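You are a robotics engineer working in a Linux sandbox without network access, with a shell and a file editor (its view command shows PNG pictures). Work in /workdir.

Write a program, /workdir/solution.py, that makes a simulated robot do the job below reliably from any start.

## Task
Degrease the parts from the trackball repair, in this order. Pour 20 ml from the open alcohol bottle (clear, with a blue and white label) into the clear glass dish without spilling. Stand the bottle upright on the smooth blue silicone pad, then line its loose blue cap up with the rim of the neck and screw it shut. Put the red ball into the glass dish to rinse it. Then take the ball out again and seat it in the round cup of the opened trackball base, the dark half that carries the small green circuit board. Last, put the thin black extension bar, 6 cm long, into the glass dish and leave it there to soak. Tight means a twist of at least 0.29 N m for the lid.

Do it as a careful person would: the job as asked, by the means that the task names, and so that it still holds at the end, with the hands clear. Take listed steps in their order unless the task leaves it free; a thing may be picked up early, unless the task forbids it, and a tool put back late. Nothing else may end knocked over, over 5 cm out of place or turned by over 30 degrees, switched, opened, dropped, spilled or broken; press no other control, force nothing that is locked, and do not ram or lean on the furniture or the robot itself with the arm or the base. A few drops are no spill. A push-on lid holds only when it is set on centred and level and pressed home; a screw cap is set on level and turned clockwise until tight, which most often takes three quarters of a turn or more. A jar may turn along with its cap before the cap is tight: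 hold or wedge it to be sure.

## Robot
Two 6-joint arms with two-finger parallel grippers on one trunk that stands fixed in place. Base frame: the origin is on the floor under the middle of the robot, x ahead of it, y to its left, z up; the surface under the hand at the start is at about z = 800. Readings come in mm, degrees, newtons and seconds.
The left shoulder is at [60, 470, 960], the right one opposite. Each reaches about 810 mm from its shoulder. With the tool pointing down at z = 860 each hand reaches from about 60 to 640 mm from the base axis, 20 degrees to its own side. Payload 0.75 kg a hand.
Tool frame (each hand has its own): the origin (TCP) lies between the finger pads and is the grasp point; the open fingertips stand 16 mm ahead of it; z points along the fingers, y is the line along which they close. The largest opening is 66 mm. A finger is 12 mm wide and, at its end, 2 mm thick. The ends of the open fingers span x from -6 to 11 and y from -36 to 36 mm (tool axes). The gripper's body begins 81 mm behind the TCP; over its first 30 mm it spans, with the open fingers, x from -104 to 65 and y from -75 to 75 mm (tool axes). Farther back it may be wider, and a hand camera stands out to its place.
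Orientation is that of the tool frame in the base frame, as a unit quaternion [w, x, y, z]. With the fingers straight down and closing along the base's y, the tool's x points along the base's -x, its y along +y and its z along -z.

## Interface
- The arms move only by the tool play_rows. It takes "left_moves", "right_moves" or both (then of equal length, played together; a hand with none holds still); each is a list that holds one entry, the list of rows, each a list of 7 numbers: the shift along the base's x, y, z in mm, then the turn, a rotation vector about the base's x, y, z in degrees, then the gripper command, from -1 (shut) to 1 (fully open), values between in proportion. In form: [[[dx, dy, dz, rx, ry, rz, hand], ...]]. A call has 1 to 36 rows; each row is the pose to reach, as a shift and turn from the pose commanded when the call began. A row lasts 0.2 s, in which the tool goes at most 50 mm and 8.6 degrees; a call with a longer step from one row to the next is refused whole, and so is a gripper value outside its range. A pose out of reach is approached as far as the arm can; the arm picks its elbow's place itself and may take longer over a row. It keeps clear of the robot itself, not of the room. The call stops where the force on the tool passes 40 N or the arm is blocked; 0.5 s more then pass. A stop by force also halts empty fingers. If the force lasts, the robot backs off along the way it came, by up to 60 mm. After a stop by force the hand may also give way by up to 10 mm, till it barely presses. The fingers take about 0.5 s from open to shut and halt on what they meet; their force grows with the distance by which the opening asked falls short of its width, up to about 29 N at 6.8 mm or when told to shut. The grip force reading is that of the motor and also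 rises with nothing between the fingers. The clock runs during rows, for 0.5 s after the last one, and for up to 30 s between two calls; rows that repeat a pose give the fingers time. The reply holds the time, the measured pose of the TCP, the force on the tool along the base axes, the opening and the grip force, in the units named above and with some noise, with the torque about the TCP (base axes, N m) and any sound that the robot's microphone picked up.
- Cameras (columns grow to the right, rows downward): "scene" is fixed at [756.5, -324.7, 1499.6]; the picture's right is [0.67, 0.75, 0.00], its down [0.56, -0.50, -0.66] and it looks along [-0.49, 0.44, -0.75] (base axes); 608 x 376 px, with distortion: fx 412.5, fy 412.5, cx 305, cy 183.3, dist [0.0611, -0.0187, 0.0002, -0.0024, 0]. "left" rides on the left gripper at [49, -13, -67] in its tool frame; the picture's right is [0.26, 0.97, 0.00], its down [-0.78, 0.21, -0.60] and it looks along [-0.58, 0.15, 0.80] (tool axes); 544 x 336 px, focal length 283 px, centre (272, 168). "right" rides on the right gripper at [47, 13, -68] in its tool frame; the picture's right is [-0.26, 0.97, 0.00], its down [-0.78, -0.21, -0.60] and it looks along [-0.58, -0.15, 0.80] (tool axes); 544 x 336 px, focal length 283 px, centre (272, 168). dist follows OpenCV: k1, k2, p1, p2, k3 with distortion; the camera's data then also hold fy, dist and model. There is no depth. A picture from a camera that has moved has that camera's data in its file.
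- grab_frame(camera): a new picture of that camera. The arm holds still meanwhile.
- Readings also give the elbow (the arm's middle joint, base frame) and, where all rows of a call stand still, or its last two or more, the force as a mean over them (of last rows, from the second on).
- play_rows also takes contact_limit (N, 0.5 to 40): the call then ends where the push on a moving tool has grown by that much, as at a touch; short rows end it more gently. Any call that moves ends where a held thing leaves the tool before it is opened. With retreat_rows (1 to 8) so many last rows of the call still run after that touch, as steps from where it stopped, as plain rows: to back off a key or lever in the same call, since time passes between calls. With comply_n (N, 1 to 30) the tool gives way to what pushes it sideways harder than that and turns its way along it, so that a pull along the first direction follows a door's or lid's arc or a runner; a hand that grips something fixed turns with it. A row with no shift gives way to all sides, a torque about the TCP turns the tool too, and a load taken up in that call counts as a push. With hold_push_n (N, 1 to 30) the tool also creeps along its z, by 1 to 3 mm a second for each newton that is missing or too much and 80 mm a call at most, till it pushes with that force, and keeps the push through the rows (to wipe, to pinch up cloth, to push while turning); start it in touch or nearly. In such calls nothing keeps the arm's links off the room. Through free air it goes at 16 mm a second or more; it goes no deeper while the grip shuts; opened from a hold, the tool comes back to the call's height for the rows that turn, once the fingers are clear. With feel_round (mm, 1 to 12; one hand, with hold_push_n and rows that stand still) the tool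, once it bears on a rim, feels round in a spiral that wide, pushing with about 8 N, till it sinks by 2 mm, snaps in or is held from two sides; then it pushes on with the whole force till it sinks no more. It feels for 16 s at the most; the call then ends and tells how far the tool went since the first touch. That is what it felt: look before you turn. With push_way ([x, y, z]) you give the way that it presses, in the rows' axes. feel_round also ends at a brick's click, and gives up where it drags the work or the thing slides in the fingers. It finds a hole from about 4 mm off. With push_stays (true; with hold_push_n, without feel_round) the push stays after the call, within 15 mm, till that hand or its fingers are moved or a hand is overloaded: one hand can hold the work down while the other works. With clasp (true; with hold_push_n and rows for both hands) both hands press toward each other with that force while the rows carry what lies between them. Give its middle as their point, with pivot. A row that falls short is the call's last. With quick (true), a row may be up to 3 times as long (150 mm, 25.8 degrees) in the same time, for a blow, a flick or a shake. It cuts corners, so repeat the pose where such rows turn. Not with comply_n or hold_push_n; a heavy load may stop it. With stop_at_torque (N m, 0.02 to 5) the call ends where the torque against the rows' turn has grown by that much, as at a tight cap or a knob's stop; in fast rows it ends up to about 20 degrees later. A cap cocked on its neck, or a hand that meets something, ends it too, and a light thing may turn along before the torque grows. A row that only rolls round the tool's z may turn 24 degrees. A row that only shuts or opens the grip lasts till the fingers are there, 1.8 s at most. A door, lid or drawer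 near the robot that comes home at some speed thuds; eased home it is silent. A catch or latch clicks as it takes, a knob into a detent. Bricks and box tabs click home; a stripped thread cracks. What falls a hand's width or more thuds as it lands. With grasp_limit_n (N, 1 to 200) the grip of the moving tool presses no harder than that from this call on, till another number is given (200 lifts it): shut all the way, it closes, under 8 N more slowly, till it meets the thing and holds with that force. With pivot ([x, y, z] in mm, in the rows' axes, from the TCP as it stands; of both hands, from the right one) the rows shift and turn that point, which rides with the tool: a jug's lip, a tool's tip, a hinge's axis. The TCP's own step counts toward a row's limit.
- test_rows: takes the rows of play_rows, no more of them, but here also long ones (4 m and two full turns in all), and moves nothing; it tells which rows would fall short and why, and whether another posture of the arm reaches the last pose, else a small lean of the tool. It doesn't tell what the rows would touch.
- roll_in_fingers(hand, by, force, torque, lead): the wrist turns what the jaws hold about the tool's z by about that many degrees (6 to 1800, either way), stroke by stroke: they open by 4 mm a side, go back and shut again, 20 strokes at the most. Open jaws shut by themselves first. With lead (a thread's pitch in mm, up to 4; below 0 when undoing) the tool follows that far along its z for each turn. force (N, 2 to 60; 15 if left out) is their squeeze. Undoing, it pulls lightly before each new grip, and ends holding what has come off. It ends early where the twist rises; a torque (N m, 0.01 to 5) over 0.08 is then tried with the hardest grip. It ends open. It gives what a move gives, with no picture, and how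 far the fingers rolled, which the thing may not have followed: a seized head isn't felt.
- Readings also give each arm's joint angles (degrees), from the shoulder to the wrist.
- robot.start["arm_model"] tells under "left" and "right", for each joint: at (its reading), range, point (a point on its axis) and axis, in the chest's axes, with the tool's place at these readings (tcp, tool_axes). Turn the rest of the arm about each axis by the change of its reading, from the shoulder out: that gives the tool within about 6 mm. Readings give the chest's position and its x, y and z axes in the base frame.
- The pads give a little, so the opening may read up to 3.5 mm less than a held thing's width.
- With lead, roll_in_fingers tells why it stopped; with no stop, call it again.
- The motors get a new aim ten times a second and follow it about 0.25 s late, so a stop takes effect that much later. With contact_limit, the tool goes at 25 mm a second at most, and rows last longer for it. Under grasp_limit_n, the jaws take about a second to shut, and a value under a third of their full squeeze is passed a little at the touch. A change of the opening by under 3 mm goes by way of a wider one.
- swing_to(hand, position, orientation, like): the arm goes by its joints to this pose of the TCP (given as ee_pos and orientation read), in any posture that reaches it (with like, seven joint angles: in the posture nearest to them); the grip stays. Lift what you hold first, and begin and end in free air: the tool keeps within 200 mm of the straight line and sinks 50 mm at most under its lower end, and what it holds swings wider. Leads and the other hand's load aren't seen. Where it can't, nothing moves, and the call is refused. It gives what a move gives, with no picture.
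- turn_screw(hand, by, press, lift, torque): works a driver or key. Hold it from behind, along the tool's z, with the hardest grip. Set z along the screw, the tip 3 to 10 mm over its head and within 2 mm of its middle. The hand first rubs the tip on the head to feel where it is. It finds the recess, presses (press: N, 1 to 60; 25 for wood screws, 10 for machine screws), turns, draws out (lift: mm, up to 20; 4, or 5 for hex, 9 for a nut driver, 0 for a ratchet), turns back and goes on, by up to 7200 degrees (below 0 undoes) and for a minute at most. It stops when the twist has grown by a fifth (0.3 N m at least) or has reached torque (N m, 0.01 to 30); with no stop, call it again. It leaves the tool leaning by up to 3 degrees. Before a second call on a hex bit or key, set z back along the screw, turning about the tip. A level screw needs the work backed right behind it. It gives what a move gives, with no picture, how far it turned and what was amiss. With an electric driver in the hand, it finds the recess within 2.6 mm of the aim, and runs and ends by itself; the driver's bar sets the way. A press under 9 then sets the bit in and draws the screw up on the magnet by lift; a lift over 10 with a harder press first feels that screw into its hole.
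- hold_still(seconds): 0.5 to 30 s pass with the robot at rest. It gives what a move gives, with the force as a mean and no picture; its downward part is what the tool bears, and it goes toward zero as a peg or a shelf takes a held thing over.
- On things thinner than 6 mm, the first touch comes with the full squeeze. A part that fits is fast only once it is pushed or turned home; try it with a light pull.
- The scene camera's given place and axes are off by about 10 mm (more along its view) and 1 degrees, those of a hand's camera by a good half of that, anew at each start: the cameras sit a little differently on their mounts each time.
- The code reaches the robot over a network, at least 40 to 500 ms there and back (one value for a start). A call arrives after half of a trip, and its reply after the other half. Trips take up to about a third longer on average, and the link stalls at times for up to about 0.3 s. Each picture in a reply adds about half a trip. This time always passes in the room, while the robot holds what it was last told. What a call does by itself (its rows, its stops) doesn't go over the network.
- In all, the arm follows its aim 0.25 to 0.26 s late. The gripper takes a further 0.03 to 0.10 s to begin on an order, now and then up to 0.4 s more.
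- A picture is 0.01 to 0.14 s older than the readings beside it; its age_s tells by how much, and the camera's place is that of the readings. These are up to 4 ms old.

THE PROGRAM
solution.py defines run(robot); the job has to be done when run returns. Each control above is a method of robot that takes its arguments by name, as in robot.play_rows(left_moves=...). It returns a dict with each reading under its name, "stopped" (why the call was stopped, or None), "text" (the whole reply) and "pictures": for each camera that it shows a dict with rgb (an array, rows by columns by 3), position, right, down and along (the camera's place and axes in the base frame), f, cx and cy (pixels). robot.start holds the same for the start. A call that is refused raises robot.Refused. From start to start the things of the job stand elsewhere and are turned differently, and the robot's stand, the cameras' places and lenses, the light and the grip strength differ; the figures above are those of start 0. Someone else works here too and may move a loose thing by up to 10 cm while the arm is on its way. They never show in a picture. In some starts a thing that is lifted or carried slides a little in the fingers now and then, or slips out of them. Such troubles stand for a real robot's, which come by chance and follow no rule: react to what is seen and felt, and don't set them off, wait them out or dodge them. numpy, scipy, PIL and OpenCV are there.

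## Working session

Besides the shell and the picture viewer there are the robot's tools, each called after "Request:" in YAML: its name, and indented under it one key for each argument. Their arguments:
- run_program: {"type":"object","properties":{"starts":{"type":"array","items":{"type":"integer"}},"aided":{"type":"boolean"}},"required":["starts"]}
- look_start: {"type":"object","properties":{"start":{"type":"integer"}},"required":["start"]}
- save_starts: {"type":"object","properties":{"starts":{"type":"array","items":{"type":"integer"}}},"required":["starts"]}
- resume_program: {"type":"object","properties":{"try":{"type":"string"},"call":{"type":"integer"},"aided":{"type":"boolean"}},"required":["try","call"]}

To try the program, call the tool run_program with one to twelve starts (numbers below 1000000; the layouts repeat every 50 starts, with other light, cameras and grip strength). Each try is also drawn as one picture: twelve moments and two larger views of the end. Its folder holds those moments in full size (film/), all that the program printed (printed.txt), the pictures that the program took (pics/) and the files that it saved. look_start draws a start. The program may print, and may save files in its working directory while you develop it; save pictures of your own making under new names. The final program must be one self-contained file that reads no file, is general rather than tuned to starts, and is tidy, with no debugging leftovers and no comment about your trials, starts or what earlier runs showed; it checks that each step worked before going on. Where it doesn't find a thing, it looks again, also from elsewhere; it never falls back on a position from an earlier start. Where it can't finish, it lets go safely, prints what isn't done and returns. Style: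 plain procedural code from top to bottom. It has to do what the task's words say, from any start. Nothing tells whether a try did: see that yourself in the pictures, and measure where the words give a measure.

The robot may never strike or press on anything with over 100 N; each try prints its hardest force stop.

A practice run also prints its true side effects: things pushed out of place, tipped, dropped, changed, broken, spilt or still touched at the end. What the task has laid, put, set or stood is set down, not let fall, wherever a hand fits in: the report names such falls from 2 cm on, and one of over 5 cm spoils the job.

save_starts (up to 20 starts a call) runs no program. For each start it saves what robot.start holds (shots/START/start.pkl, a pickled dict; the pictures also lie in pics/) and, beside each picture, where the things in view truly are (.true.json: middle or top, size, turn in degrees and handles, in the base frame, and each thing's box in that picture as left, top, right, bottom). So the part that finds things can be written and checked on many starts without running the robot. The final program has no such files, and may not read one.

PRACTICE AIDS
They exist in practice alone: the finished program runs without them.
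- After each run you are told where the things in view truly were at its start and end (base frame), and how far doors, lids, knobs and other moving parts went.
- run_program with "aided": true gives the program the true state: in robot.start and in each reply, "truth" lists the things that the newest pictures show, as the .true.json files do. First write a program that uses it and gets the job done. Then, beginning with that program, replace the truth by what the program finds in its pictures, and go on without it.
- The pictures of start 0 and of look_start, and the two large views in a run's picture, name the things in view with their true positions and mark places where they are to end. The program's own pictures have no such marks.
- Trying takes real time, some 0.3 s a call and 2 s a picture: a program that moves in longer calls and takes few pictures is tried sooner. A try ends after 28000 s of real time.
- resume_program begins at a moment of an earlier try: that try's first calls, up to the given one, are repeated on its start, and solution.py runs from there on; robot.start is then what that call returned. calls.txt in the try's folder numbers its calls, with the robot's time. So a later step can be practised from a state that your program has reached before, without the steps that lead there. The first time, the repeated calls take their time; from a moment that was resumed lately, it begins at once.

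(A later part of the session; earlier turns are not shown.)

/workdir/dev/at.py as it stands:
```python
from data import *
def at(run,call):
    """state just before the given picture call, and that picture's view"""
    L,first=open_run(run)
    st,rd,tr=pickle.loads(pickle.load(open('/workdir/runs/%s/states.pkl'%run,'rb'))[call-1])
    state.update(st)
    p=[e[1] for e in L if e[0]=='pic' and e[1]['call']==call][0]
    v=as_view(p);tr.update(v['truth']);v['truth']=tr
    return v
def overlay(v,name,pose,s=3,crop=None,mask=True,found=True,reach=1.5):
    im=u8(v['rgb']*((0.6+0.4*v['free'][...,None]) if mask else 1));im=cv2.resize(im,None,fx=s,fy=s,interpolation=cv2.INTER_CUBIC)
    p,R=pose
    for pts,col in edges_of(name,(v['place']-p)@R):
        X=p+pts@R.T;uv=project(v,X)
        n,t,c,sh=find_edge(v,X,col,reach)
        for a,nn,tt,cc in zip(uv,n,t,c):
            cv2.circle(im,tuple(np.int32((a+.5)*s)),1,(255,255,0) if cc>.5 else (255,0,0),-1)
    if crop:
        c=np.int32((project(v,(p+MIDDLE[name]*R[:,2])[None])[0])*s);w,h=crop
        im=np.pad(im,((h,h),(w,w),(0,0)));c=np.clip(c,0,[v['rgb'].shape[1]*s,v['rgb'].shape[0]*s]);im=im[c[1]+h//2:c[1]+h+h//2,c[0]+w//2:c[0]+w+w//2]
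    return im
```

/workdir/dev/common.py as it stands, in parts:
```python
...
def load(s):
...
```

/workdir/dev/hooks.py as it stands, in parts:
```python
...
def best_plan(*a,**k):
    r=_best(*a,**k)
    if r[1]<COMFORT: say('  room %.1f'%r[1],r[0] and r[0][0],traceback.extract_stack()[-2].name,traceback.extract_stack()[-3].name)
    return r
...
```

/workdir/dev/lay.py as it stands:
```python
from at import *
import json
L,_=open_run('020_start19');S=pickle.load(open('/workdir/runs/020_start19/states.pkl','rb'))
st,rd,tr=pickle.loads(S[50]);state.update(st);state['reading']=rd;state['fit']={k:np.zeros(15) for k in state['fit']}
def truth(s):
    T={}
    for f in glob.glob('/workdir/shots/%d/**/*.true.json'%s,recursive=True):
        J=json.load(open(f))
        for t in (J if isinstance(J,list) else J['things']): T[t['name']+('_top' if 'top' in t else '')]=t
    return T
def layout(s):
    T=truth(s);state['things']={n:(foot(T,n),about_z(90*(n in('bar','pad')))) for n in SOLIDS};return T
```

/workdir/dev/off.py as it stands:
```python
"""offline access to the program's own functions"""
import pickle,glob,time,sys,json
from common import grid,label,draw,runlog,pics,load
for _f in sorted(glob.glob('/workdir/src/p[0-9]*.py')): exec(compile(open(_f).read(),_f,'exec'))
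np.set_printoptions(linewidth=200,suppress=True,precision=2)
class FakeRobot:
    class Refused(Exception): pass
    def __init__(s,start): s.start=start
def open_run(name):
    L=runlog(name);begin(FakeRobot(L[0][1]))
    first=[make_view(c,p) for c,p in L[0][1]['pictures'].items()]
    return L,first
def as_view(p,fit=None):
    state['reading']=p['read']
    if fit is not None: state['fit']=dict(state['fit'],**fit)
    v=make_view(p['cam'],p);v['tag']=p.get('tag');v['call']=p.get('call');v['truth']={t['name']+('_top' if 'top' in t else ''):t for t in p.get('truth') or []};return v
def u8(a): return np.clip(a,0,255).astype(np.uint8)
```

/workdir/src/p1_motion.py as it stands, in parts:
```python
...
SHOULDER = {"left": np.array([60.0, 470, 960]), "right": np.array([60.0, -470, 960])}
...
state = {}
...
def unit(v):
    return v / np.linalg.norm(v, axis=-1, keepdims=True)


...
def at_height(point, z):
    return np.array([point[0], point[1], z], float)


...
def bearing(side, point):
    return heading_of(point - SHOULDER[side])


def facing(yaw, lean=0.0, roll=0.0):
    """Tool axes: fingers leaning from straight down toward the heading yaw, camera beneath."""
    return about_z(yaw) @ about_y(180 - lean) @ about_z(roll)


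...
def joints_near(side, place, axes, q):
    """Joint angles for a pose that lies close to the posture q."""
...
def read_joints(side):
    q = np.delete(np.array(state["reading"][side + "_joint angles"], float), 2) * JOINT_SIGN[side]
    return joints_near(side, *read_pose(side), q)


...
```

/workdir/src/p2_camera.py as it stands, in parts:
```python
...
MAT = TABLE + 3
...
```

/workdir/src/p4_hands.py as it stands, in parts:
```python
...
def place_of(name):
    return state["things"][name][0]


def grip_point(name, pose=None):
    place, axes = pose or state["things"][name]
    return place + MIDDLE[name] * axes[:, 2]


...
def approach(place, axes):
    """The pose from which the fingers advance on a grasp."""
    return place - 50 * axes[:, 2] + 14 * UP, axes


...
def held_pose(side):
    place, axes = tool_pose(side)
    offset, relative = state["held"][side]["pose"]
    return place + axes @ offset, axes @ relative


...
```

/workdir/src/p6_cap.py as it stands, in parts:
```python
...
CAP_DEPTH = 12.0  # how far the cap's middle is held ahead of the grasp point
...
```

```bash
cd /workdir/dev && sed -n '/screw_cap/,$p' ../runs/031_start106/out.txt | head -62 | cut -c1-200; grep -n -B3 -A12 'TROUBLE.*dish is' ../runs/031_start106/out.txt | head -30 | cut -c1-200
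```

```text
> 194 375.4 screw_cap
> 194 375.4 cap_on_bottle
  search 197 bottle 1 0.41[410 130] 0.24[382 -6] 0.24[332 32] 0.21[376 68] 0.21[378 42] 0.20[330 74]
  fit 197 bottle r [410.2 129.7 856.6] moved [0.2 -0.1 1.1] tilt 0.0 sup 0.71 vis 1.00 err [5.2 1.7 -0.4] T 0
  fit 197 bottle r [381.9 -6.4 855.5] moved [-0.1 -0.2 -0.0] tilt 0.0 sup 0.15 vis 0.90 err [-23.1 -134.4 -1.5] T 0
  fit 197 bottle r [332.1 34.2 855.4] moved [0.1 2.3 -0.1] tilt 0.0 sup 0.15 vis 0.92 err [-72.9 -93.8 -1.6] T 0
  fit 197 bottle r [376.7 67.5 855.7] moved [0.7 -0.3 0.2] tilt 0.0 sup 0.16 vis 1.00 err [-28.3 -60.5 -1.3] T 0
  fit 197 bottle r [377.5 42.2 855.5] moved [-0.5 0.4 0.0] tilt 0.0 sup 0.07 vis 1.00 err [-27.5 -85.8 -1.5] T 0
  fit 197 bottle r [331.3 73.1 855.3] moved [1.3 -0.7 -0.2] tilt 0.0 sup 0.04 vis 1.00 err [-73.7 -54.9 -1.7] T 0
  fit 199 bottle r [409.6 128.6 856.9] moved [-0.6 -1.1 0.3] tilt 0.0 sup 0.71 vis 1.00 err [4.6 0.6 -0.1] T 0
> 199 382.7 take_cap
  search 204 cap 1 1.00[464 20] 0.63[474 80] 0.59[376 122] 0.51[428 88] 0.45[406 148] 0.41[376 78]
  fit 204 cap l [465.8 23.6 808.0] moved [1.8 3.6 -0.0] tilt 0.0 sup 0.44 vis 1.00 err [5.8 3.6 -0.0] T 0
  room 18.2 left choose take_cap
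> grasp left cap lean 38 swing 71
  fit 207 cap l [466.1 22.6 806.7] moved [0.4 -1.0 -1.3] tilt 0.0 sup 0.83 vis 1.00 err [6.1 2.6 -1.3] T 0
  fit 209 cap l [466.1 22.9 806.5] moved [-0.1 0.4 -0.1] tilt 0.0 sup 0.94 vis 1.00 err [6.1 2.9 -1.5] T 0
  @ 211  left [459.8 19.5 817.6] err [0.9 -1.3 0.2] [-0.4 -0.2 0.2] q [-60 58 50 39 72 -98] lag [0.25 0.02 -0.96 0.38 0.26 0.24] F [-10.9 17.7 6.3] M [-0.29 0.03 -0.25] gap 26.4
    cap[460 19 808]/0/-90.0
  fit 213 cap l [467.4 22.3 819.7] moved [0.8 0.5 1.0] tilt 0.2 sup 1.00 vis 0.52 err [6.4 3.3 -1.3] T 0
> 214 416.3 steady_bottle
  room 19.5 right choose steady_bottle
> grasp right bottle lean 85 swing -25
  fit 217 bottle r [407.9 128.3 856.8] moved [-1.7 -0.3 -0.1] tilt 0.0 sup 0.43 vis 0.61 err [2.9 0.3 -0.2] T 0
  fit 219 bottle r [408.3 128.9 856.6] moved [0.4 0.6 -0.2] tilt 0.0 sup 0.50 vis 0.71 err [3.3 0.9 -0.4] T 0
  @ 221  right [411.7 130.2 866.8] err [-0.3 -0.1 -2.8] [-0.2 0.4 -0.3] q [67 57 70 -124 48 144] lag [-0.17 -0.46 -0.65 -0.41 -0.01 0.31] F [-8.6 -15.0 5.9] M [0.06 -0.30 -0.20] gap 39.2
    bottle[406 127 857]/1/-74.0
> 221 428.5 set_cap_on
  fit 224 cap l [410.4 130.2 929.9] moved [0.1 0.8 -4.9] tilt 1.9 sup 0.95 vis 0.59 err [6.4 2.2 -1.1] T 2
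  fit 225 cap l [410.4 130.2 929.9] moved [-0.0 0.0 -0.0] tilt 2.2 sup 0.95 vis 0.59 err [6.4 2.2 -1.1] T 2
  fit 225 neck l [411.4 129.4 856.3] moved [2.0 0.6 0.0] tilt 0.0 sup 0.48 vis 0.75 err [5.4 1.4 -0.7] T 1
  fit 234 cap l [413.7 126.9 934.2] moved [-0.1 -0.3 0.2] tilt 0.6 sup 0.95 vis 0.59 err [5.7 1.9 -0.8] T 0
  fit 235 cap l [413.7 127.0 934.1] moved [0.0 0.1 -0.1] tilt 0.6 sup 1.00 vis 0.59 err [5.7 2.0 -0.9] T 0
  fit 235 neck l [413.0 129.0 856.4] moved [-0.0 0.1 0.0] tilt 0.0 sup 0.45 vis 0.70 err [5.0 2.0 -0.6] T 1
  fit 247 cap l [414.2 129.2 933.7] moved [0.3 -0.2 -0.5] tilt 0.3 sup 0.95 vis 0.59 err [6.2 2.2 -1.3] T 1
  fit 248 cap l [414.3 129.3 933.7] moved [0.1 0.0 -0.0] tilt 0.5 sup 0.95 vis 0.59 err [6.3 1.3 -1.3] T 1
  fit 248 neck l [414.1 128.5 856.0] moved [-0.3 -0.0 0.0] tilt 0.0 sup 0.50 vis 0.69 err [5.1 1.5 -1.0] T 1
  fit 258 cap l [414.4 128.3 934.7] moved [0.1 0.1 0.3] tilt 0.1 sup 0.92 vis 0.59 err [6.4 2.3 -1.3] T 0
  fit 259 cap l [414.4 128.4 934.7] moved [-0.0 0.1 -0.0] tilt 0.2 sup 1.00 vis 0.59 err [6.4 2.4 -1.3] T 0
  fit 259 neck l [414.2 128.8 856.3] moved [-0.1 0.2 0.0] tilt 0.0 sup 0.40 vis 0.70 err [5.2 1.8 -0.7] T 1
  TROUBLE 269 set_cap_on the cap does not go onto the neck
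  TROUBLE 269 screw_cap the cap does not go onto the neck
> 269 507.9 clear_hands
> 271 512.4 put_back right
  @ 271  right [415.3 129.8 866.5] q [67 58 70 -124 48 144] lag [0.14 -0.89 -0.09 -0.05 -0.16 0.26] F [0.3 -0.7 2.4] M [0.00 -0.19 -0.03] gap 39.2
< release bottle[409 127 857]/0/-74.0 -> bottle[409 127 857]/0/-74.0
> 278 525.7 put_back left
> 278 525.7 carry left
  room 11.9 left carry w
  fit 280 cap l [466.8 22.2 836.5] moved [0.5 -0.8 0.5] tilt 2.2 sup 0.97 vis 0.59 err [6.8 3.2 -0.5] T 3
  @ 283  left [458.4 19.5 822.1] q [-60 57 51 39 72 -98] lag [-0.03 -0.02 -0.05 0.32 -0.11 -0.09] F [3.3 -5.5 7.2] M [0.23 0.21 0.24] gap 26.4
< release cap[459 19 809]/2/-92.0 -> cap[459 19 808]/0/-92.0
> 290 548.2 screw_cap
> 290 548.2 cap_on_bottle
  search 293 bottle 1 0.42[412 129] 0.24[382 -7] 0.23[334 31] 0.22[378 37] 0.22[378 67] 0.20[334 73]
  fit 293 bottle r [413.3 128.9 856.6] moved [1.1 -0.0 1.1] tilt 0.0 sup 0.72 vis 1.00 err [4.3 1.9 -0.4] T 0
  fit 293 bottle r [382.6 -7.0 855.5] moved [0.4 0.1 -0.0] tilt 0.0 sup 0.16 vis 0.92 err [-26.4 -134.0 -1.5] T 0
  fit 293 bottle r [334.8 32.7 855.5] moved [0.6 1.7 -0.0] tilt 0.0 sup 0.10 vis 0.89 err [-74.2 -94.3 -1.5] T 0
  fit 293 bottle r [379.4 38.7 855.9] moved [1.1 1.7 0.4] tilt 0.0 sup 0.09 vis 1.00 err [-29.6 -88.3 -1.1] T 0
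  fit 293 bottle r [378.3 65.0 856.1] moved [0.1 -1.9 0.6] tilt 0.0 sup 0.12 vis 1.00 err [-30.7 -62.0 -0.9] T 0
  fit 293 bottle r [334.3 71.8 855.6] moved [0.1 -1.2 0.1] tilt 0.0 sup 0.03 vis 1.00 err [-74.7 -55.2 -1.4] T 0
  fit 295 bottle r [413.3 128.3 857.0] moved [-0.1 -0.6 0.4] tilt 0.0 sup 0.78 vis 1.00 err [4.3 1.3 0.0] T 0
38-> 78 185.0 tip_out
39-  room 20.8 right choose tip_out
40-  fit 81 dish l [420.8 -107.4 810.5] moved [0.7 0.5 0.1] tilt 0.0 sup 0.09 vis 0.88 err [-13.2 15.6 -0.5] T 0
41:  TROUBLE 81 tip_out the dish is no longer where it was
42:  TROUBLE 81 pour the dish is no longer where it was
43-> 81 197.0 clear_hands
44-> 84 203.8 put_back right
45-  @ 84  right [383.4 -107.9 906.2] q [46 26 82 4 71 48] lag [0.86 2.70 0.33 0.67 0.26 0.34] F [-3.9 -8.9 23.9] M [-0.29 -0.37 0.14] gap 20.4
46-< release bottle[365 -108 854]/0/-83.0 -> bottle[365 -108 854]/0/-83.0
47-> 92 215.7 pour
48-> 92 215.7 measure_fill
49-  search 95 bottle 1 0.50[369 -108] 0.25[389 -56] 0.22[385 26] 0.16[389 -16] 0.13[403 -88] 0.12[339 -134]
50-  fit 95 bottle r [370.3 -108.0 855.3] moved [1.5 0.4 -0.2] tilt 0.0 sup 0.71 vis 1.00 err [5.3 -0.0 1.3] T 0
51-  fit 95 bottle r [387.9 -56.6 855.1] moved [-0.9 -0.2 -0.4] tilt 0.0 sup 0.05 vis 1.00 err [22.9 51.4 1.1] T 0
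52-  fit 95 bottle r [386.1 28.4 855.7] moved [1.4 2.8 0.2] tilt 0.0 sup 0.07 vis 1.00 err [21.1 136.4 1.7] T 0
53-  fit 95 bottle r [389.2 -17.4 855.5] moved [0.5 -1.0 0.0] tilt 0.0 sup 0.17 vis 1.00 err [24.2 90.6 1.5] T 0
54-  fit 100 bottle l [371.7 -105.7 853.8] moved [1.4 2.3 -1.5] tilt 0.0 sup 0.58 vis 0.76 err [6.7 2.3 -0.2] T 0
```

```bash
cd /workdir/dev && sed -n '10,40p' ../runs/031_start106/out.txt | grep -v 'sup 0.[01]' | cut -c1-190; cat > mv.py <<'EOF'
from off import *
run_,a,b=sys.argv[1],int(sys.argv[2]),int(sys.argv[3])
L=pickle.load(open('/workdir/runs/%s/log.pkl'%run_,'rb'))
for c in range(a,b+1):
    e=L[c];r=e[1] if e[0]=='pic' else e[2];rd=r['read'] if e[0]=='pic' else r
    s=r['cam'] if e[0]=='pic' else e[1].get('hand') or ('left' if 'left_moves' in e[1] else 'right')
    T={t['name']:t for t in r.get('truth') or [] if 'centre' in t}
    print(c,e[0][:4],s[0],rd['time_s'],np.round(rd.get(s+'_ee_pos',0)),rd.get(s+'_finger_gap'),*['%s%s/%s'%(n[:5],np.round(T[n]['centre']).astype(int),T[n].get('tilt')) for n in sys.argv[4:] if n in T],{k:v for k,v in rd.items() if k=='heard'} or '')
EOF
python mv.py 031_start106 48 56 'glass dish' 'alcohol bottle';python mv.py 031_start106 73 86 'glass dish' 'alcohol bottle'; grep -l 'glass dish' /dev/null; python s.py 02 | grep -B3 'glass dish \[ *-\?[0-9][0-9]' | cut -c1-220
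```

```text
  search 50 bottle 1 0.49[360 -22] 0.29[384 10] 0.27[392 -34] 0.20[358 116] 0.19[352 10] 0.18[404 114]
  fit 50 bottle r [361.4 -21.8 855.8] moved [1.4 0.2 0.3] tilt 0.0 sup 0.67 vis 1.00 err [4.4 0.2 1.8] T 0
  fit 53 bottle r [362.4 -22.8 854.4] moved [0.9 -1.0 -1.4] tilt 0.0 sup 0.64 vis 1.00 err [5.4 -0.8 0.4] T 0
  fit 58 bottle l [363.8 -19.8 853.9] moved [1.4 3.0 -0.5] tilt 0.0 sup 0.50 vis 1.00 err [6.8 2.2 -0.1] T 0
< measure_fill 78.55458182521654
  search 63 pad 1 0.90[424 152] 0.49[424 178] 0.42[426 126] 0.38[424 204] 0.36[398 152] 0.35[426 94]
  fit 63 pad r [425.5 153.9 802.6] moved [1.5 1.9 -0.4] tilt 0.0 sup 0.84 vis 0.97 err [5.5 3.9 -0.4] T None
  search 66 dish 1 1.00[420 -108] 0.26[444 -184] 0.25[284 -36] 0.23[424 -260] 0.23[498 -128] 0.23[392 -34]
  fit 66 dish r [420.0 -107.9 810.4] moved [0.0 0.1 -0.6] tilt 0.0 sup 0.90 vis 1.00 err [6.0 2.1 -0.6] T 0
> 66 163.7 take_bottle
  search 69 bottle 1 0.45[360 -22] 0.30[384 10] 0.27[386 -30] 0.21[356 114] 0.19[352 10] 0.18[404 112]
  fit 69 bottle r [361.3 -22.0 855.7] moved [1.6 -0.2 0.2] tilt 0.0 sup 0.55 vis 1.00 err [4.3 -0.0 1.7] T 0
> grasp right bottle lean 62 swing -30
  fit 72 bottle r [360.7 -21.2 854.1] moved [-0.7 0.9 -1.6] tilt 0.0 sup 0.55 vis 0.67 err [3.7 0.8 0.1] T 0
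  fit 74 bottle r [362.5 -20.1 853.6] moved [1.8 1.1 -0.5] tilt 0.0 sup 0.60 vis 0.76 err [5.5 1.9 -0.4] T 0
  @ 76  right [363.1 -19.9 857.0] err [1.8 2.2 -2.7] [0.2 0.1 0.2] q [67 31 109 -106 42 140] lag [0.05 -0.13 -0.90 0.13 0.23 -0.22] F [-6.4 -13.7 3.9] M [-0.04 -0.39 -0.18] gap 41.2
    bottle[357 -22 854]/0/-71.0
  fit 78 bottle r [362.4 -20.9 880.5] moved [-0.6 -0.8 -0.6] tilt 2.0 sup 0.61 vis 0.59 err [4.4 1.1 -1.5] T 0
> 78 185.0 tip_out
  room 20.8 right choose tip_out
48 play r 127.7 [ 281. -102.  980.] 66.0 glass[ 374 -172  811]/0 alcoh[357 -22 854]/0 
49 play r 128.7 [ 282. -102.  980.] 66.0 glass[ 374 -172  811]/0 alcoh[357 -22 854]/0 
50 pic r 128.7 [ 282. -102.  980.] 66.0 glass[ 374 -172  811]/0 alcoh[357 -22 854]/0 
51 play r 130.2 [ 282. -101.  980.] 66.0 glass[ 374 -172  811]/0 alcoh[357 -22 854]/0 
52 play r 134.0 [ 352. -110.  874.] 66.0 glass[ 403 -127  811]/0 alcoh[357 -22 854]/0 
53 pic r 134.0 [ 352. -110.  874.] 66.0 glass[ 414 -110  811]/0 alcoh[357 -22 854]/0 
54 play r 138.4 [ 237. -377. 1063.] 66.0 glass[ 414 -110  811]/0 alcoh[357 -22 854]/0 
55 swin r 139.2 [ 237. -377. 1063.] 66.0 glass[ 414 -110  811]/0 alcoh[357 -22 854]/0 
56 play l 140.2 [ 247.  379. 1062.] 66.0 glass[ 414 -110  811]/0 alcoh[357 -22 854]/0 
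73 play r 180.2 [357. -48. 879.] 66.0 glass[ 414 -110  811]/0 alcoh[357 -22 854]/0 
74 pic r 180.2 [357. -48. 879.] 66.0 glass[ 414 -110  811]/0 alcoh[357 -22 854]/0 
75 play r 182.2 [380. -39. 864.] 66.0 glass[ 414 -110  811]/0 alcoh[357 -22 854]/0 
76 play r 183.4 [380. -39. 863.] 41.2 glass[ 414 -110  811]/0 alcoh[357 -22 854]/0 
77 play r 185.0 [380. -39. 890.] 41.2 glass[ 414 -110  811]/0 alcoh[357 -22 882]/0 
78 pic r 185.0 [380. -39. 890.] 41.2 glass[ 414 -110  811]/0 alcoh[358 -22 882]/0 
79 play r 192.0 [ 379. -119.  910.] 20.8 glass[ 434 -123  811]/0 alcoh[ 366 -110  854]/1 
80 play l 197.0 [391.  11. 902.] 66.0 glass[ 434 -123  811]/0 alcoh[ 366 -110  854]/1 
81 pic l 197.0 [391.  11. 902.] 66.0 glass[ 434 -123  811]/0 alcoh[ 366 -110  854]/1 
82 play l 198.2 [391.  11. 902.] 66.0 glass[ 434 -123  811]/0 alcoh[ 366 -109  854]/1 
83 play l 203.0 [ 247.  374. 1060.] 66.0 glass[ 434 -123  811]/0 alcoh[ 365 -109  854]/0 
84 swin l 203.8 [ 245.  375. 1059.] 66.0 glass[ 434 -123  811]/0 alcoh[ 365 -108  854]/0 
85 play r 204.8 [ 378. -117.  910.] 20.8 glass[ 434 -123  811]/0 alcoh[ 365 -108  854]/0 
86 play r 206.2 [ 375. -117.  902.] 66.0 glass[ 434 -123  811]/0 alcoh[ 365 -108  854]/0 
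   TROUBLE 82 tip_out the dish is no longer where it was <= fit 82 dish l moved [-0.3 0.9 -0.0] sup 0.11 vis 0.79 err [-36.6 27.0 -0.1] T 0
   TROUBLE 372 rinse_ball the ball is no longer where it was <= fit 372 ball r moved [3.2 -5.7 0.7] sup 0.31 err [0.9 1.7 -1.3] T 0
   repeats [('rinse_ball the ball is no long', 2)]
   moved: 79 tip_out glass dish [ 36 -25   0]
--
   TROUBLE 421 soak_bar the right arm was stopped <= fit 416 bar r moved [1.3 -0.6 -0.1] sup 0.61 err [-0.8 -2.8 -0.6] T 90
   TROUBLE 447 soak_bar no hand can get there <= room 0.0 None choose move_bar
   repeats [('soak_bar no hand can get there', 2)]
   moved: 382 carry glass dish [43 67  0]Traceback (most recent call last):
  File "/workdir/dev/s.py", line 26, in <module>
    if n in last and np.linalg.norm(p-last[n])>2.5: ev.append('%d %s %s %s'%(c,[m for k,m in marks if k<c][-1],n,(p-last[n]).astype(int)));last[n]=p
                                                                               ~~~~~~~~~~~~~~~~~~~~~~~~~~~^^^^
IndexError: list index out of range
```

View /workdir/runs/031_start106/film.png

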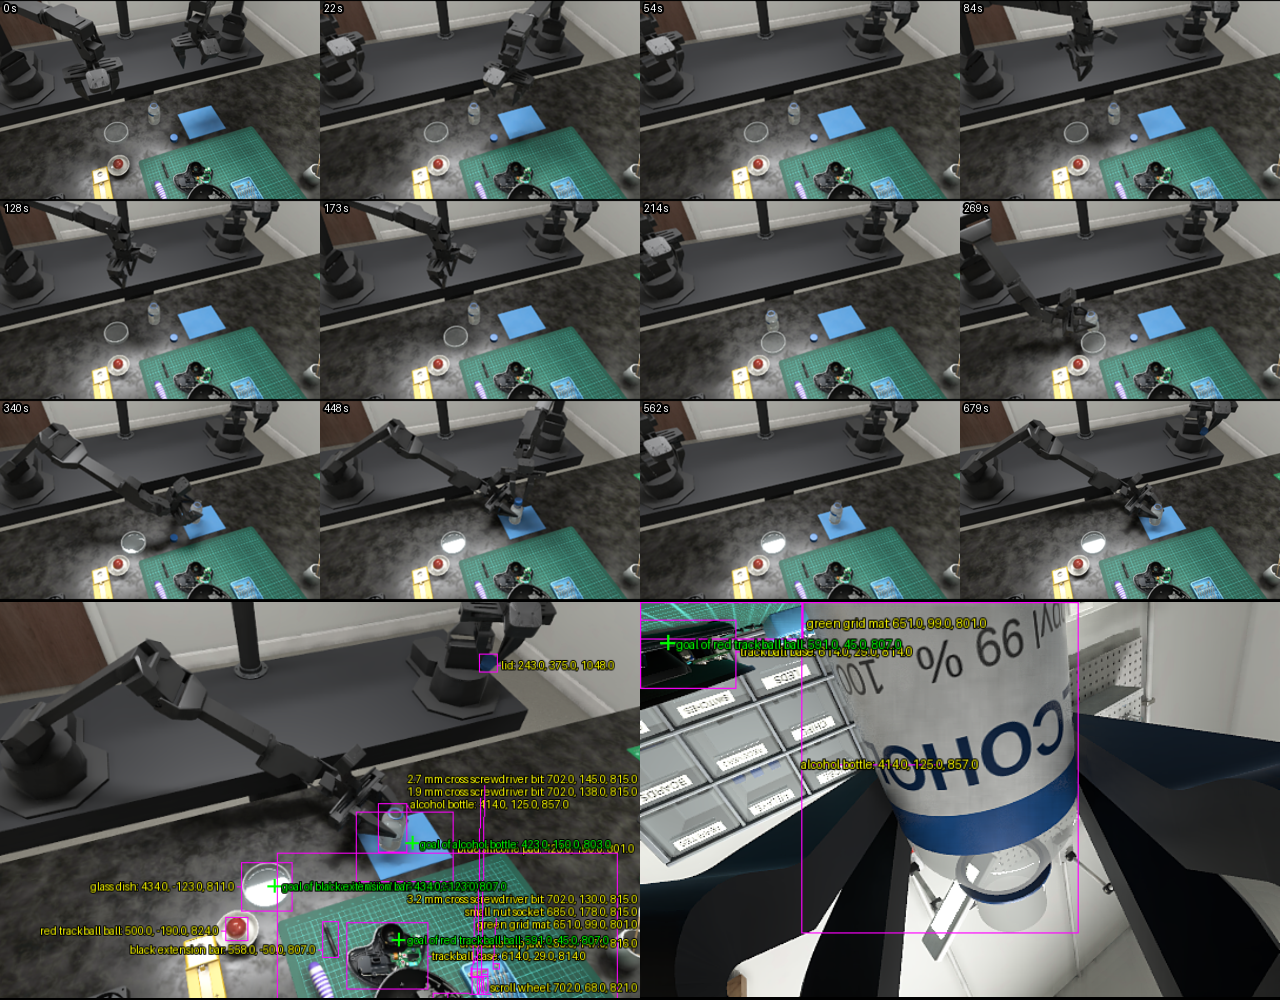

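```bash
cd /workdir/dev && sed -i 's/\[m for k,m in marks if k<c\]\[-1\]/(["-"]+[m for k,m in marks if k<c])[-1]/' s.py; python s.py 01 02 2>/dev/null | awk '/^==/{n=$2} /moved:.*\[ *-?[0-9][0-9]|moved:.* -?[0-9][0-9] |slid|slipped|left the tool|thud/{print n, substr($0,1,170)}'; echo; grep -h '> grasp left cap' ../runs/0[23]*/out.txt | awk '{print $6, $8}' | sort -n | uniq -c;  grep -h '> grasp right bottle' ../runs/0[23]*/out.txt | awk '$6==85{print $6, 5*int($8/5+($8>0?0.5:-0.5))}' | sort -n | uniq -c; grep -n 'PAD' ../src/p3_things.py | head -5; python - <<'EOF'
import pickle
s=pickle.load(open('/workdir/shots/0/start.pkl','rb'));print([j['range'] for j in s['arm_model']['right']['joints']] if 'joints' in s['arm_model']['right'] else s['arm_model']['right'].get('range'))
EOF
```

```text
010_start0    !! 93 play_rows stopped in row 1 (left hand): the held thing left the tool; the commanded pose is now the measured one {'stopped in row 1 (left hand)': 'the held thing
010_start0    moved: 33 - blue silicone pad [-3 -3  0]; 35 - blue silicone pad [-2 -2  0]
019_start5    moved: 329 carry glass dish [5 3 0]; 337 carry trackball base [-5 16  0]; 477 soak_bar glass dish [5 5 0]; 479 soak_bar glass dish [1 3 0]; 490 carry glass dish [-4 -5
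017_start5    moved: 55 measure_fill glass dish [51 -6  0]
019_start8    moved: 329 carry glass dish [30 32  0]; 340 carry glass dish [-2 -2  7]; 341 carry glass dish [ 1  1 -3]; 343 carry glass dish [ 1  0 -3]; 369 carry battery tester [5 
021_start4    moved: 79 tip_out glass dish [ 36 -25   0]
021_start16    moved: 407 soak_bar grey and purple screwdriver [1 6 3]; 408 soak_bar grey and purple screwdriver [  2 -14   2]; 410 soak_bar grey and purple screwdriver [ -2 -10  -4]
022_start16    TROUBLE 77 take_bottle the bottle slid in the fingers <= fit 77 bottle r moved [0.4 1.5 2.1] tilt 1.5 sup 0.50 vis 0.66 err [2.3 3.6 -0.4] T 1
022_start20    !! 421 play_rows stopped in row 4 (right hand): the held thing left the tool; the commanded pose is now the measured one {'stopped in row 4 (right hand)': 'the held th
022_start20    moved: 382 carry glass dish [43 67  0]
025_start24    !! 181 play_rows  {'heard': 'thud'} <= fit 180 cap l moved [1.3 0.4 0.3] tilt 1.4 sup 1.00 vis 0.58 err [-1.6 -1.0 -1.8] T 0
025_start24    TROUBLE 190 set_cap_on the cap slipped out of the fingers <= fit 186 bottle r moved [-0.4 -0.4 -0.2] sup 0.50 vis 0.71 err [-2.6 -0.3 0.6] T 0
025_start24    TROUBLE 355 seat_ball the ball slipped out of the fingers <= fit 354 base r moved [0.1 -0.0 0.2] sup 0.63 err [-2.3 -1.1 0.5]
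025_start24    TROUBLE 421 soak_bar the bar slipped out of the fingers <= fit 421 dish r moved [-0.3 0.2 0.4] sup 0.59 vis 0.54 err [-4.1 -0.8 0.7] T 0
025_start24    moved: 96 - blue silicone pad [ 6 -5  0]; 229 take_cap trackball base [4 0 0]

      9 8 -0
     29 8 0
      2 15 -30
      1 15 0
      3 15 30
     11 22 30
      1 30 30
      1 38 -71
      2 38 30
      5 38 71
     29 85 -25
     22 85 20
      9 85 25
50:PAD = box((-60, 60), (-75, 75), (0, 3))
58:          "dish": circle(DISH_RADIUS, DISH_HEIGHT), "pad": PAD, "cap": CAP, "ball": BALL, "base": BASE + 5 * UP,
69:    "pad": [(BLUE, *flanks(outline(PAD, 1000 * UP), 6, 6))],
[[-175.0, 175.0], [-104.0, 70.0], [0.0, 0.0], [2.0, 178.0], [-175.0, 175.0], [-105.0, 126.0], [-175.0, 175.0]]
```

```bash
cd /workdir/dev && grep '> grasp left cap' ../runs/0[23]*/out.txt | awk '$6>=22{print $1,$6,$8}' | sed 's/..\/runs\///;s/\/out.txt:>//' | tr '\n' ';'; echo; echo; grep '> grasp right bottle' ../runs/0[23]*/out.txt | awk '$6!=85 && $8<0{print $1,$6,$8}' | sed 's/..\/runs\///;s/\/out.txt:>//'| tr '\n' ';'; echo;  grep -h '> grasp right bottle' ../runs/0[23]*/out.txt | awk '$6!=85{print 5*int($8/5+($8>0?0.5:-0.5))}' | sort -n | uniq -c | tr '\n' ';'; echo; python mv.py 021_start4 76 80 'glass dish' 'alcohol bottle'; python - <<'EOF'
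from off import *
L=pickle.load(open('/workdir/runs/031_start106/log.pkl','rb'))
print(np.array(L[79][1]['right_moves'][0])[::2].round(0)[:,:6]); print(L[77][2]['right_joint angles'],L[79][2]['right_joint angles'],L[79][2]['right_finger_force'],L[77][2]['right_finger_force'])
EOF
```

```text
020_start12 22 30;021_start1 22 30;021_start17 38 30;021_start2 22 30;021_start7 22 30;022_start2 38 30;024_start24 22 30;024_start25 22 30;024_start32 22 30;025_start24 22 30;025_start24 38 71;027_start34 22 30;028_start57 22 30;028_start84 22 30;031_start104 38 71;031_start106 38 71;031_start106 38 71;031_start113 38 -71;031_start116 38 71;031_start125 30 30;

027_start31 63 -30;031_start106 62 -30;
      2 -30;      1 10;      3 20;      4 25;     69 30;      1 35;      3 55;
76 play r 209.3 [298. -39. 856.] 42.2 glass[ 376 -146  811]/0 alcoh[297 -36 854]/0 
77 play r 211.7 [298. -40. 877.] 42.0 glass[ 376 -146  811]/0 alcoh[296 -37 856]/1 
78 pic r 211.7 [298. -40. 877.] 42.0 glass[ 376 -146  811]/0 alcoh[296 -37 856]/1 
79 play r 220.6 [ 319. -177.  869.] 42.0 glass[ 412 -171  811]/0 alcoh[ 300 -185  859]/58 
80 play r 221.5 [ 320. -177.  869.] 42.0 glass[ 412 -171  811]/0 alcoh[ 300 -185  859]/58 
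[[ -0. -13.   1.  -2.   4.  -0.]
 [  1. -29.  10.  -5.  11.   0.]
 [  2. -43.  10.  -8.  18.   1.]
 [  1. -60.   7. -11.  26.   2.]
 [  1. -75.   4. -14.  33.   3.]
 [  0. -91. -19. -18.  41.   4.]
 [  0. -97. -21. -19.  46.   2.]
 [ -2. -95. -22. -18.  48.  -1.]
 [ -5. -92. -23. -17.  51.  -5.]
 [ -7. -90. -23. -16.  53.  -9.]
 [ -8. -87. -24. -15.  55. -12.]
 [-10. -84. -25. -13.  57. -15.]
 [-11. -83. -27. -13.  60. -17.]
 [-13. -82. -29. -14.  63. -16.]
 [-14. -82. -31. -14.  67. -15.]
 [-15. -81. -32. -14.  68. -15.]]
[67.2, 27.5, 0.0, 108.8, -101.3, 40.9, 134.1] [46.5, 26.0, 0.0, 82.2, 3.3, 70.7, 47.7] 33.4 32.8
```

```bash
cd /workdir/dev && cat > cp.py <<'EOF'
from off import *
run_,a,b=sys.argv[1],int(sys.argv[2]),int(sys.argv[3])
L=pickle.load(open('/workdir/runs/%s/log.pkl'%run_,'rb'));S=pickle.load(open('/workdir/runs/%s/states.pkl'%run_,'rb'))
for c in range(a,b+1):
    if L[c][0]!='play_rows': continue
    st,rd,T=pickle.loads(S[c]);state.update(st);state['reading']=rd
    if len(state['held'])<2: continue
    d=held_pose('left')[0]-held_pose('right')[0];q=read_joints('left')
    print(c,len(L[c][1].get('left_moves',[[]])[0]),'bel',d.round(1),'true',np.array(T['lid']['centre'])-T['alcohol bottle']['centre']+[0,0,46],T['lid'].get('tilt'),np.array(T['alcohol bottle']['centre'])[:2],'q',q.round(0),'lag',(joints_near('left',*state['aim']['left'],q)-q).round(1),'F',np.round(rd['left_wrist_force']))
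EOF
python cp.py 031_start106 222 247; python cp.py 031_start106 318 330
```

```text
222 24 bel [  1.8   1.6 132.1] true [ -1.   1. 128.] 2 [406. 128.] q [-49.   7. 110.  25.  30. -41.] lag [ 0.  -0.2  0.2  0.1 -0.5 -0. ] F [ 1. -2.  8.]
223 3 bel [  1.    0.7 124.4] true [ -2.   0. 120.] 2 [406. 128.] q [-49.   8. 111.  26.  29. -43.] lag [-0.1 -0.1  0.3 -0.1 -0.7 -0. ] F [ 2. -1.  8.]
226 2 bel [  1.   -0.1 120.9] true [  0.  -1. 122.] 0 [406. 128.] q [-49.   9. 108.  22.  32. -39.] lag [ 0.2 -0.1 -0.9 -0.4  0.1  0.5] F [-11.  11.  -2.]
227 3 bel [ -1.3   1.  113.7] true [ -2.   0. 114.] 0 [406. 128.] q [-49.   9. 109.  22.  30. -39.] lag [ 0.1  0.  -0.2  0.3 -0.3 -0.4] F [ 1. -3.  8.]
228 3 bel [  0.1  -0.7 111.5] true [  0.  -1. 112.] 0 [406. 128.] q [-49.  10. 109.  23.  30. -40.] lag [-0.2 -0.  -0.3  0.5 -0.3 -0.3] F [-0. -0.  6.]
229 5 bel [  0.9  -1.5 107.4] true [  0.  -1. 108.] 1 [407. 127.] q [-49.  10. 110.  24.  28. -41.] lag [-0.2  0.4  0.2  0.5 -0.3 -0.6] F [ 1. -2. 13.]
230 17 bel [  1.9  -3.5 107.9] true [  0.  -3. 108.] 1 [408. 127.] q [-49.  10. 110.  25.  28. -43.] lag [-0.1 -0.6  0.4 -0.4 -0.1  0.8] F [ 9. -8.  9.]
231 17 bel [  2.6  -0.7 105.2] true [  1.  -1. 106.] 1 [408. 127.] q [-49.  11. 110.  25.  28. -42.] lag [-0.4 -2.   0.2 -0.1 -0.2  0.3] F [ 13. -11.  -0.]
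232 5 bel [  0.   -2.4 132.8] true [ -1.  -2. 134.] 0 [408. 127.] q [-49.   8. 107.  21.  33. -38.] lag [-0.1 -2.3 -1.  -0.7  0.4  0.9] F [  1.   0. -11.]
233 4 bel [  0.8  -1.7 123.7] true [  0.  -2. 124.] 0 [408. 127.] q [-49.   9. 108.  21.  32. -38.] lag [ 0.1 -0.3  0.3  0.3 -0.3 -0.3] F [ 0. -2.  7.]
236 3 bel [ -0.2   0.5 118.2] true [ -1.   1. 119.] 0 [408. 127.] q [-49.   9. 109.  23.  31. -40.] lag [ 0.2 -1.4  0.2  0.3 -0.6 -0.2] F [ 6. -7.  2.]
237 3 bel [  0.5   0.7 114.1] true [  0.   1. 115.] 0 [408. 127.] q [-49.   9. 109.  23.  30. -40.] lag [-0.  -0.2  0.1  0.7 -0.2 -0.6] F [ 2. -2.  8.]
238 3 bel [  0.4   0.7 111.9] true [  0.   1. 112.] 1 [408. 127.] q [-49.   9. 110.  24.  29. -41.] lag [-0.3 -0.   0.   0.5 -0.2 -0.6] F [ 3. -1.  7.]
239 5 bel [  0.   -0.  103.6] true [ -1.   0. 104.] 1 [408. 127.] q [-49.  10. 111.  25.  28. -43.] lag [-0.3  0.1  0.   0.4 -0.1 -0.3] F [1. 2. 8.]
240 4 bel [  0.6  -1.3 103.5] true [  0.  -1. 104.] 1 [408. 127.] q [-49.  10. 111.  26.  27. -44.] lag [-0.3  0.6  0.4  0.8 -0.5 -0.3] F [ 0.  1. 13.]
241 16 bel [  1.8  -1.6 104.6] true [  1.  -2. 105.] 1 [409. 127.] q [-49.  11. 110.  25.  28. -43.] lag [-0.3 -0.8  0.3  0.3 -0.   0.5] F [ 7. -6.  8.]
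242 4 bel [  2.3  -1.8 104.8] true [  2.  -2. 105.] 2 [409. 127.] q [-49.  11. 110.  26.  27. -44.] lag [-0.4  0.6  0.4  0.5 -0.2  1.1] F [-4.  9. 12.]
243 16 bel [  1.8  -1.1 104.4] true [  1.  -1. 105.] 1 [409. 127.] q [-49.  11. 110.  24.  28. -42.] lag [-0.4 -2.   0.4  1.1 -0.5 -0.8] F [ 12. -11.   0.]
244 4 bel [  2.4  -1.6 104.9] true [  2.  -1. 105.] 2 [409. 126.] q [-49.  11. 110.  26.  27. -44.] lag [-0.4  0.6  0.5  0.5 -0.4  0.4] F [ 1.  2. 14.]
245 6 bel [ -0.6  -2.1 132.1] true [ -1.  -3. 132.] 0 [409. 127.] q [-49.   8. 107.  21.  33. -38.] lag [-0.  -2.2 -1.  -0.5  0.2  0.7] F [  1.  -0. -11.]
246 4 bel [ -0.4   1.  124.2] true [ -1.   0. 124.] 1 [409. 127.] q [-49.   8. 109.  22.  31. -39.] lag [ 0.1  0.1 -0.2  0.3 -0.1 -0.3] F [ 1. -2.  8.]
318 24 bel [  0.2   1.7 134.1] true [ -2.   1. 135.] 0 [409. 127.] q [-49.   7. 110.  24.  30. -41.] lag [ 0.1  0.2  0.1  0.5 -0.6 -0.5] F [ 1. -2.  8.]
319 3 bel [  0.7   0.3 124.4] true [ -3.   0. 125.] 0 [410. 127.] q [-49.   8. 110.  26.  29. -43.] lag [-0.   0.1  0.  -0.2 -0.5  0.4] F [ 2. -2.  7.]
322 4 bel [ -1.   -0.8 118.2] true [ -1.  -1. 118.] 1 [410. 127.] q [-49.   9. 111.  28.  27. -45.] lag [ 0.2 -0.   0.1  0.4 -0.6 -0.2] F [ 0. -2.  8.]
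323 3 bel [ -0.5  -0.7 114.6] true [ -1.  -1. 115.] 1 [410. 127.] q [-49.   9. 111.  28.  26. -46.] lag [ 0.2 -0.1  0.3  0.7 -0.8 -0.5] F [ 1. -3.  7.]
324 3 bel [  0.   -0.3 110.7] true [  0.   0. 111.] 1 [410. 127.] q [-49.  10. 112.  30.  25. -47.] lag [ 0.2 -0.1  0.2  0.2 -0.5 -0.2] F [ 1. -2.  7.]
325 4 bel [  1.   -2.3 109.8] true [  1.  -2. 110.] 2 [410. 127.] q [-49.  10. 112.  32.  24. -50.] lag [ 0.1  0.7  0.3  0.3 -0.2  0.3] F [-0. -0. 14.]
326 17 bel [  2.4  -2.3 108.4] true [  3.  -1. 109.] 2 [411. 126.] q [-49.  10. 112.  32.  23. -49.] lag [-0.5 -0.3  0.5  0.3 -0.1  0.1] F [ 8. -6. 10.]
327 17 bel [  2.3  -2.1 108.6] true [  2.  -1. 109.] 2 [413. 126.] q [-49.  10. 112.  32.  24. -50.] lag [-0.4 -1.6  0.2 -0.2 -0.1  0.5] F [11. -8.  3.]
328 4 bel [  0.6  -1.5 131.5] true [  1.  -2. 132.] 1 [412. 126.] q [-49.   9. 109.  26.  29. -42.] lag [-0.2 -2.4 -0.7  0.   0.1 -0.1] F [  1.   1. -10.]
329 4 bel [ -1.2  -1.9 123.9] true [ -1.  -2. 124.] 1 [412. 126.] q [-49.   9. 110.  27.  27. -44.] lag [ 0.  -0.1  0.2  0.6 -0.3 -0.8] F [ 1. -1.  8.]
```

```bash
cd /workdir/dev && cat > capst.py <<'EOF'
import glob,re,collections,sys
R=collections.defaultdict(list)
for d in sorted(sum([glob.glob('/workdir/runs/%s*/out.txt'%p) for p in sys.argv[1:]],[])):
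    L=open(d).read().split('\n');lean=None
    for i,l in enumerate(L):
        if l.startswith('> grasp left cap'): lean=l.split()[5]+'/'+str(abs(int(l.split()[7])))
        if re.match(r'> \d+ \S+ set_cap_on',l):
            a=int(l.split()[1]);n=0
            for m in L[i+1:]:
                n+=' neck ' in m
                if m.startswith('> ') or 'TROUBLE' in m: break
            R[lean].append('%d:%d%s'%(n,int(m.split()[1])-a,'!'*('TROUBLE' in m)))
for k,v in R.items(): print(k,*v)
EOF
python capst.py 02 03; cat > lay3.py <<'EOF'
from lay import *
for s in (0,3,1,2,17,25):
    layout(s);pad=at_height(place_of('pad'),MAT)
    for pull in (15,30):
        state['things']['bottle']=pad+pull*unit(at_height(SHOULDER['right']-pad,0)),np.eye(3)
        point=grip_point('cap');out=[]
        for lean in (0,8,15,22,30,38):
            o=[]
            for swing in (0,30,-30,70,-70):
                axes=facing(bearing('left',point)+swing,lean);pose=(point-CAP_DEPTH*axes[:,2],axes)
                o.append('%.0f'%best_plan([('left',[approach(*pose),pose])],46,['cap'])[1])
            out.append('%d:'%lean+','.join(o))
        print(s,pull,*out)
EOF
python lay3.py
```

```text
8/0 1:10 1:11 1:10 1:12 1:12 1:11 1:10 1:10 1:13 1:12 1:13 1:11 1:13 1:12 1:11 1:11 1:11 1:15 1:11 1:11 1:12 3:39 1:11 1:12 1:13 1:12 1:12 1:12 1:12 1:11 1:12 1:12 1:13
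22/30 1:11 1:11 1:11 1:11 2:23 2:22 1:13 0:2! 1:11 1:11 1:11
38/30 1:10 1:11
15/30 1:11 1:10 1:12 1:11 1:11
15/0 1:11
38/71 1:12 1:11 4:48! 4:41! 1:13 2:23
30/30 1:12
0 15 0:0,0,0,0,0 8:14,7,7,0,0 15:17,24,24,2,2 22:0,24,0,4,4 30:0,19,0,15,15 38:0,21,0,11,18
0 30 0:0,0,0,0,0 8:14,4,7,0,0 15:7,0,5,2,2 22:0,0,0,4,4 30:0,0,0,15,15 38:0,0,0,11,18
3 15 0:13,13,13,13,13 8:24,24,24,24,20 15:11,24,24,24,20 22:0,24,0,24,20 30:0,24,0,24,18 38:0,22,0,24,18
3 30 0:13,12,13,13,13 8:24,8,24,24,22 15:2,8,7,24,19 22:0,8,0,24,20 30:0,8,0,24,14 38:0,8,0,24,14
1 15 0:0,0,0,0,0 8:0,0,0,0,0 15:4,2,2,0,0 22:0,18,0,0,0 30:0,18,0,0,0 38:0,18,0,0,0
1 30 0:0,0,0,0,0 8:0,0,0,0,0 15:4,0,2,0,0 22:0,0,0,0,0 30:0,0,0,0,0 38:0,0,0,0,0
2 15 0:0,0,0,0,0 8:0,0,0,0,0 15:4,2,2,0,0 22:0,18,0,0,0 30:0,18,0,0,0 38:0,18,0,0,0
2 30 0:0,0,0,0,0 8:0,0,0,0,0 15:4,0,2,0,0 22:0,0,0,0,0 30:0,0,0,0,0 38:0,0,0,0,0
17 15 0:0,0,0,0,0 8:0,0,0,0,0 15:4,2,2,0,0 22:0,18,0,0,0 30:0,18,0,0,0 38:0,18,0,0,0
17 30 0:0,0,0,0,0 8:0,0,0,0,0 15:4,0,2,0,0 22:0,0,0,0,0 30:0,0,0,0,0 38:0,0,0,0,0
25 15 0:0,0,0,0,0 8:0,0,0,0,0 15:4,2,2,0,0 22:0,18,0,0,0 30:0,18,0,0,0 38:0,18,0,0,0
25 30 0:0,0,0,0,0 8:0,0,0,0,0 15:4,0,2,0,0 22:0,0,0,0,0 30:0,0,0,0,0 38:0,0,0,0,0
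```

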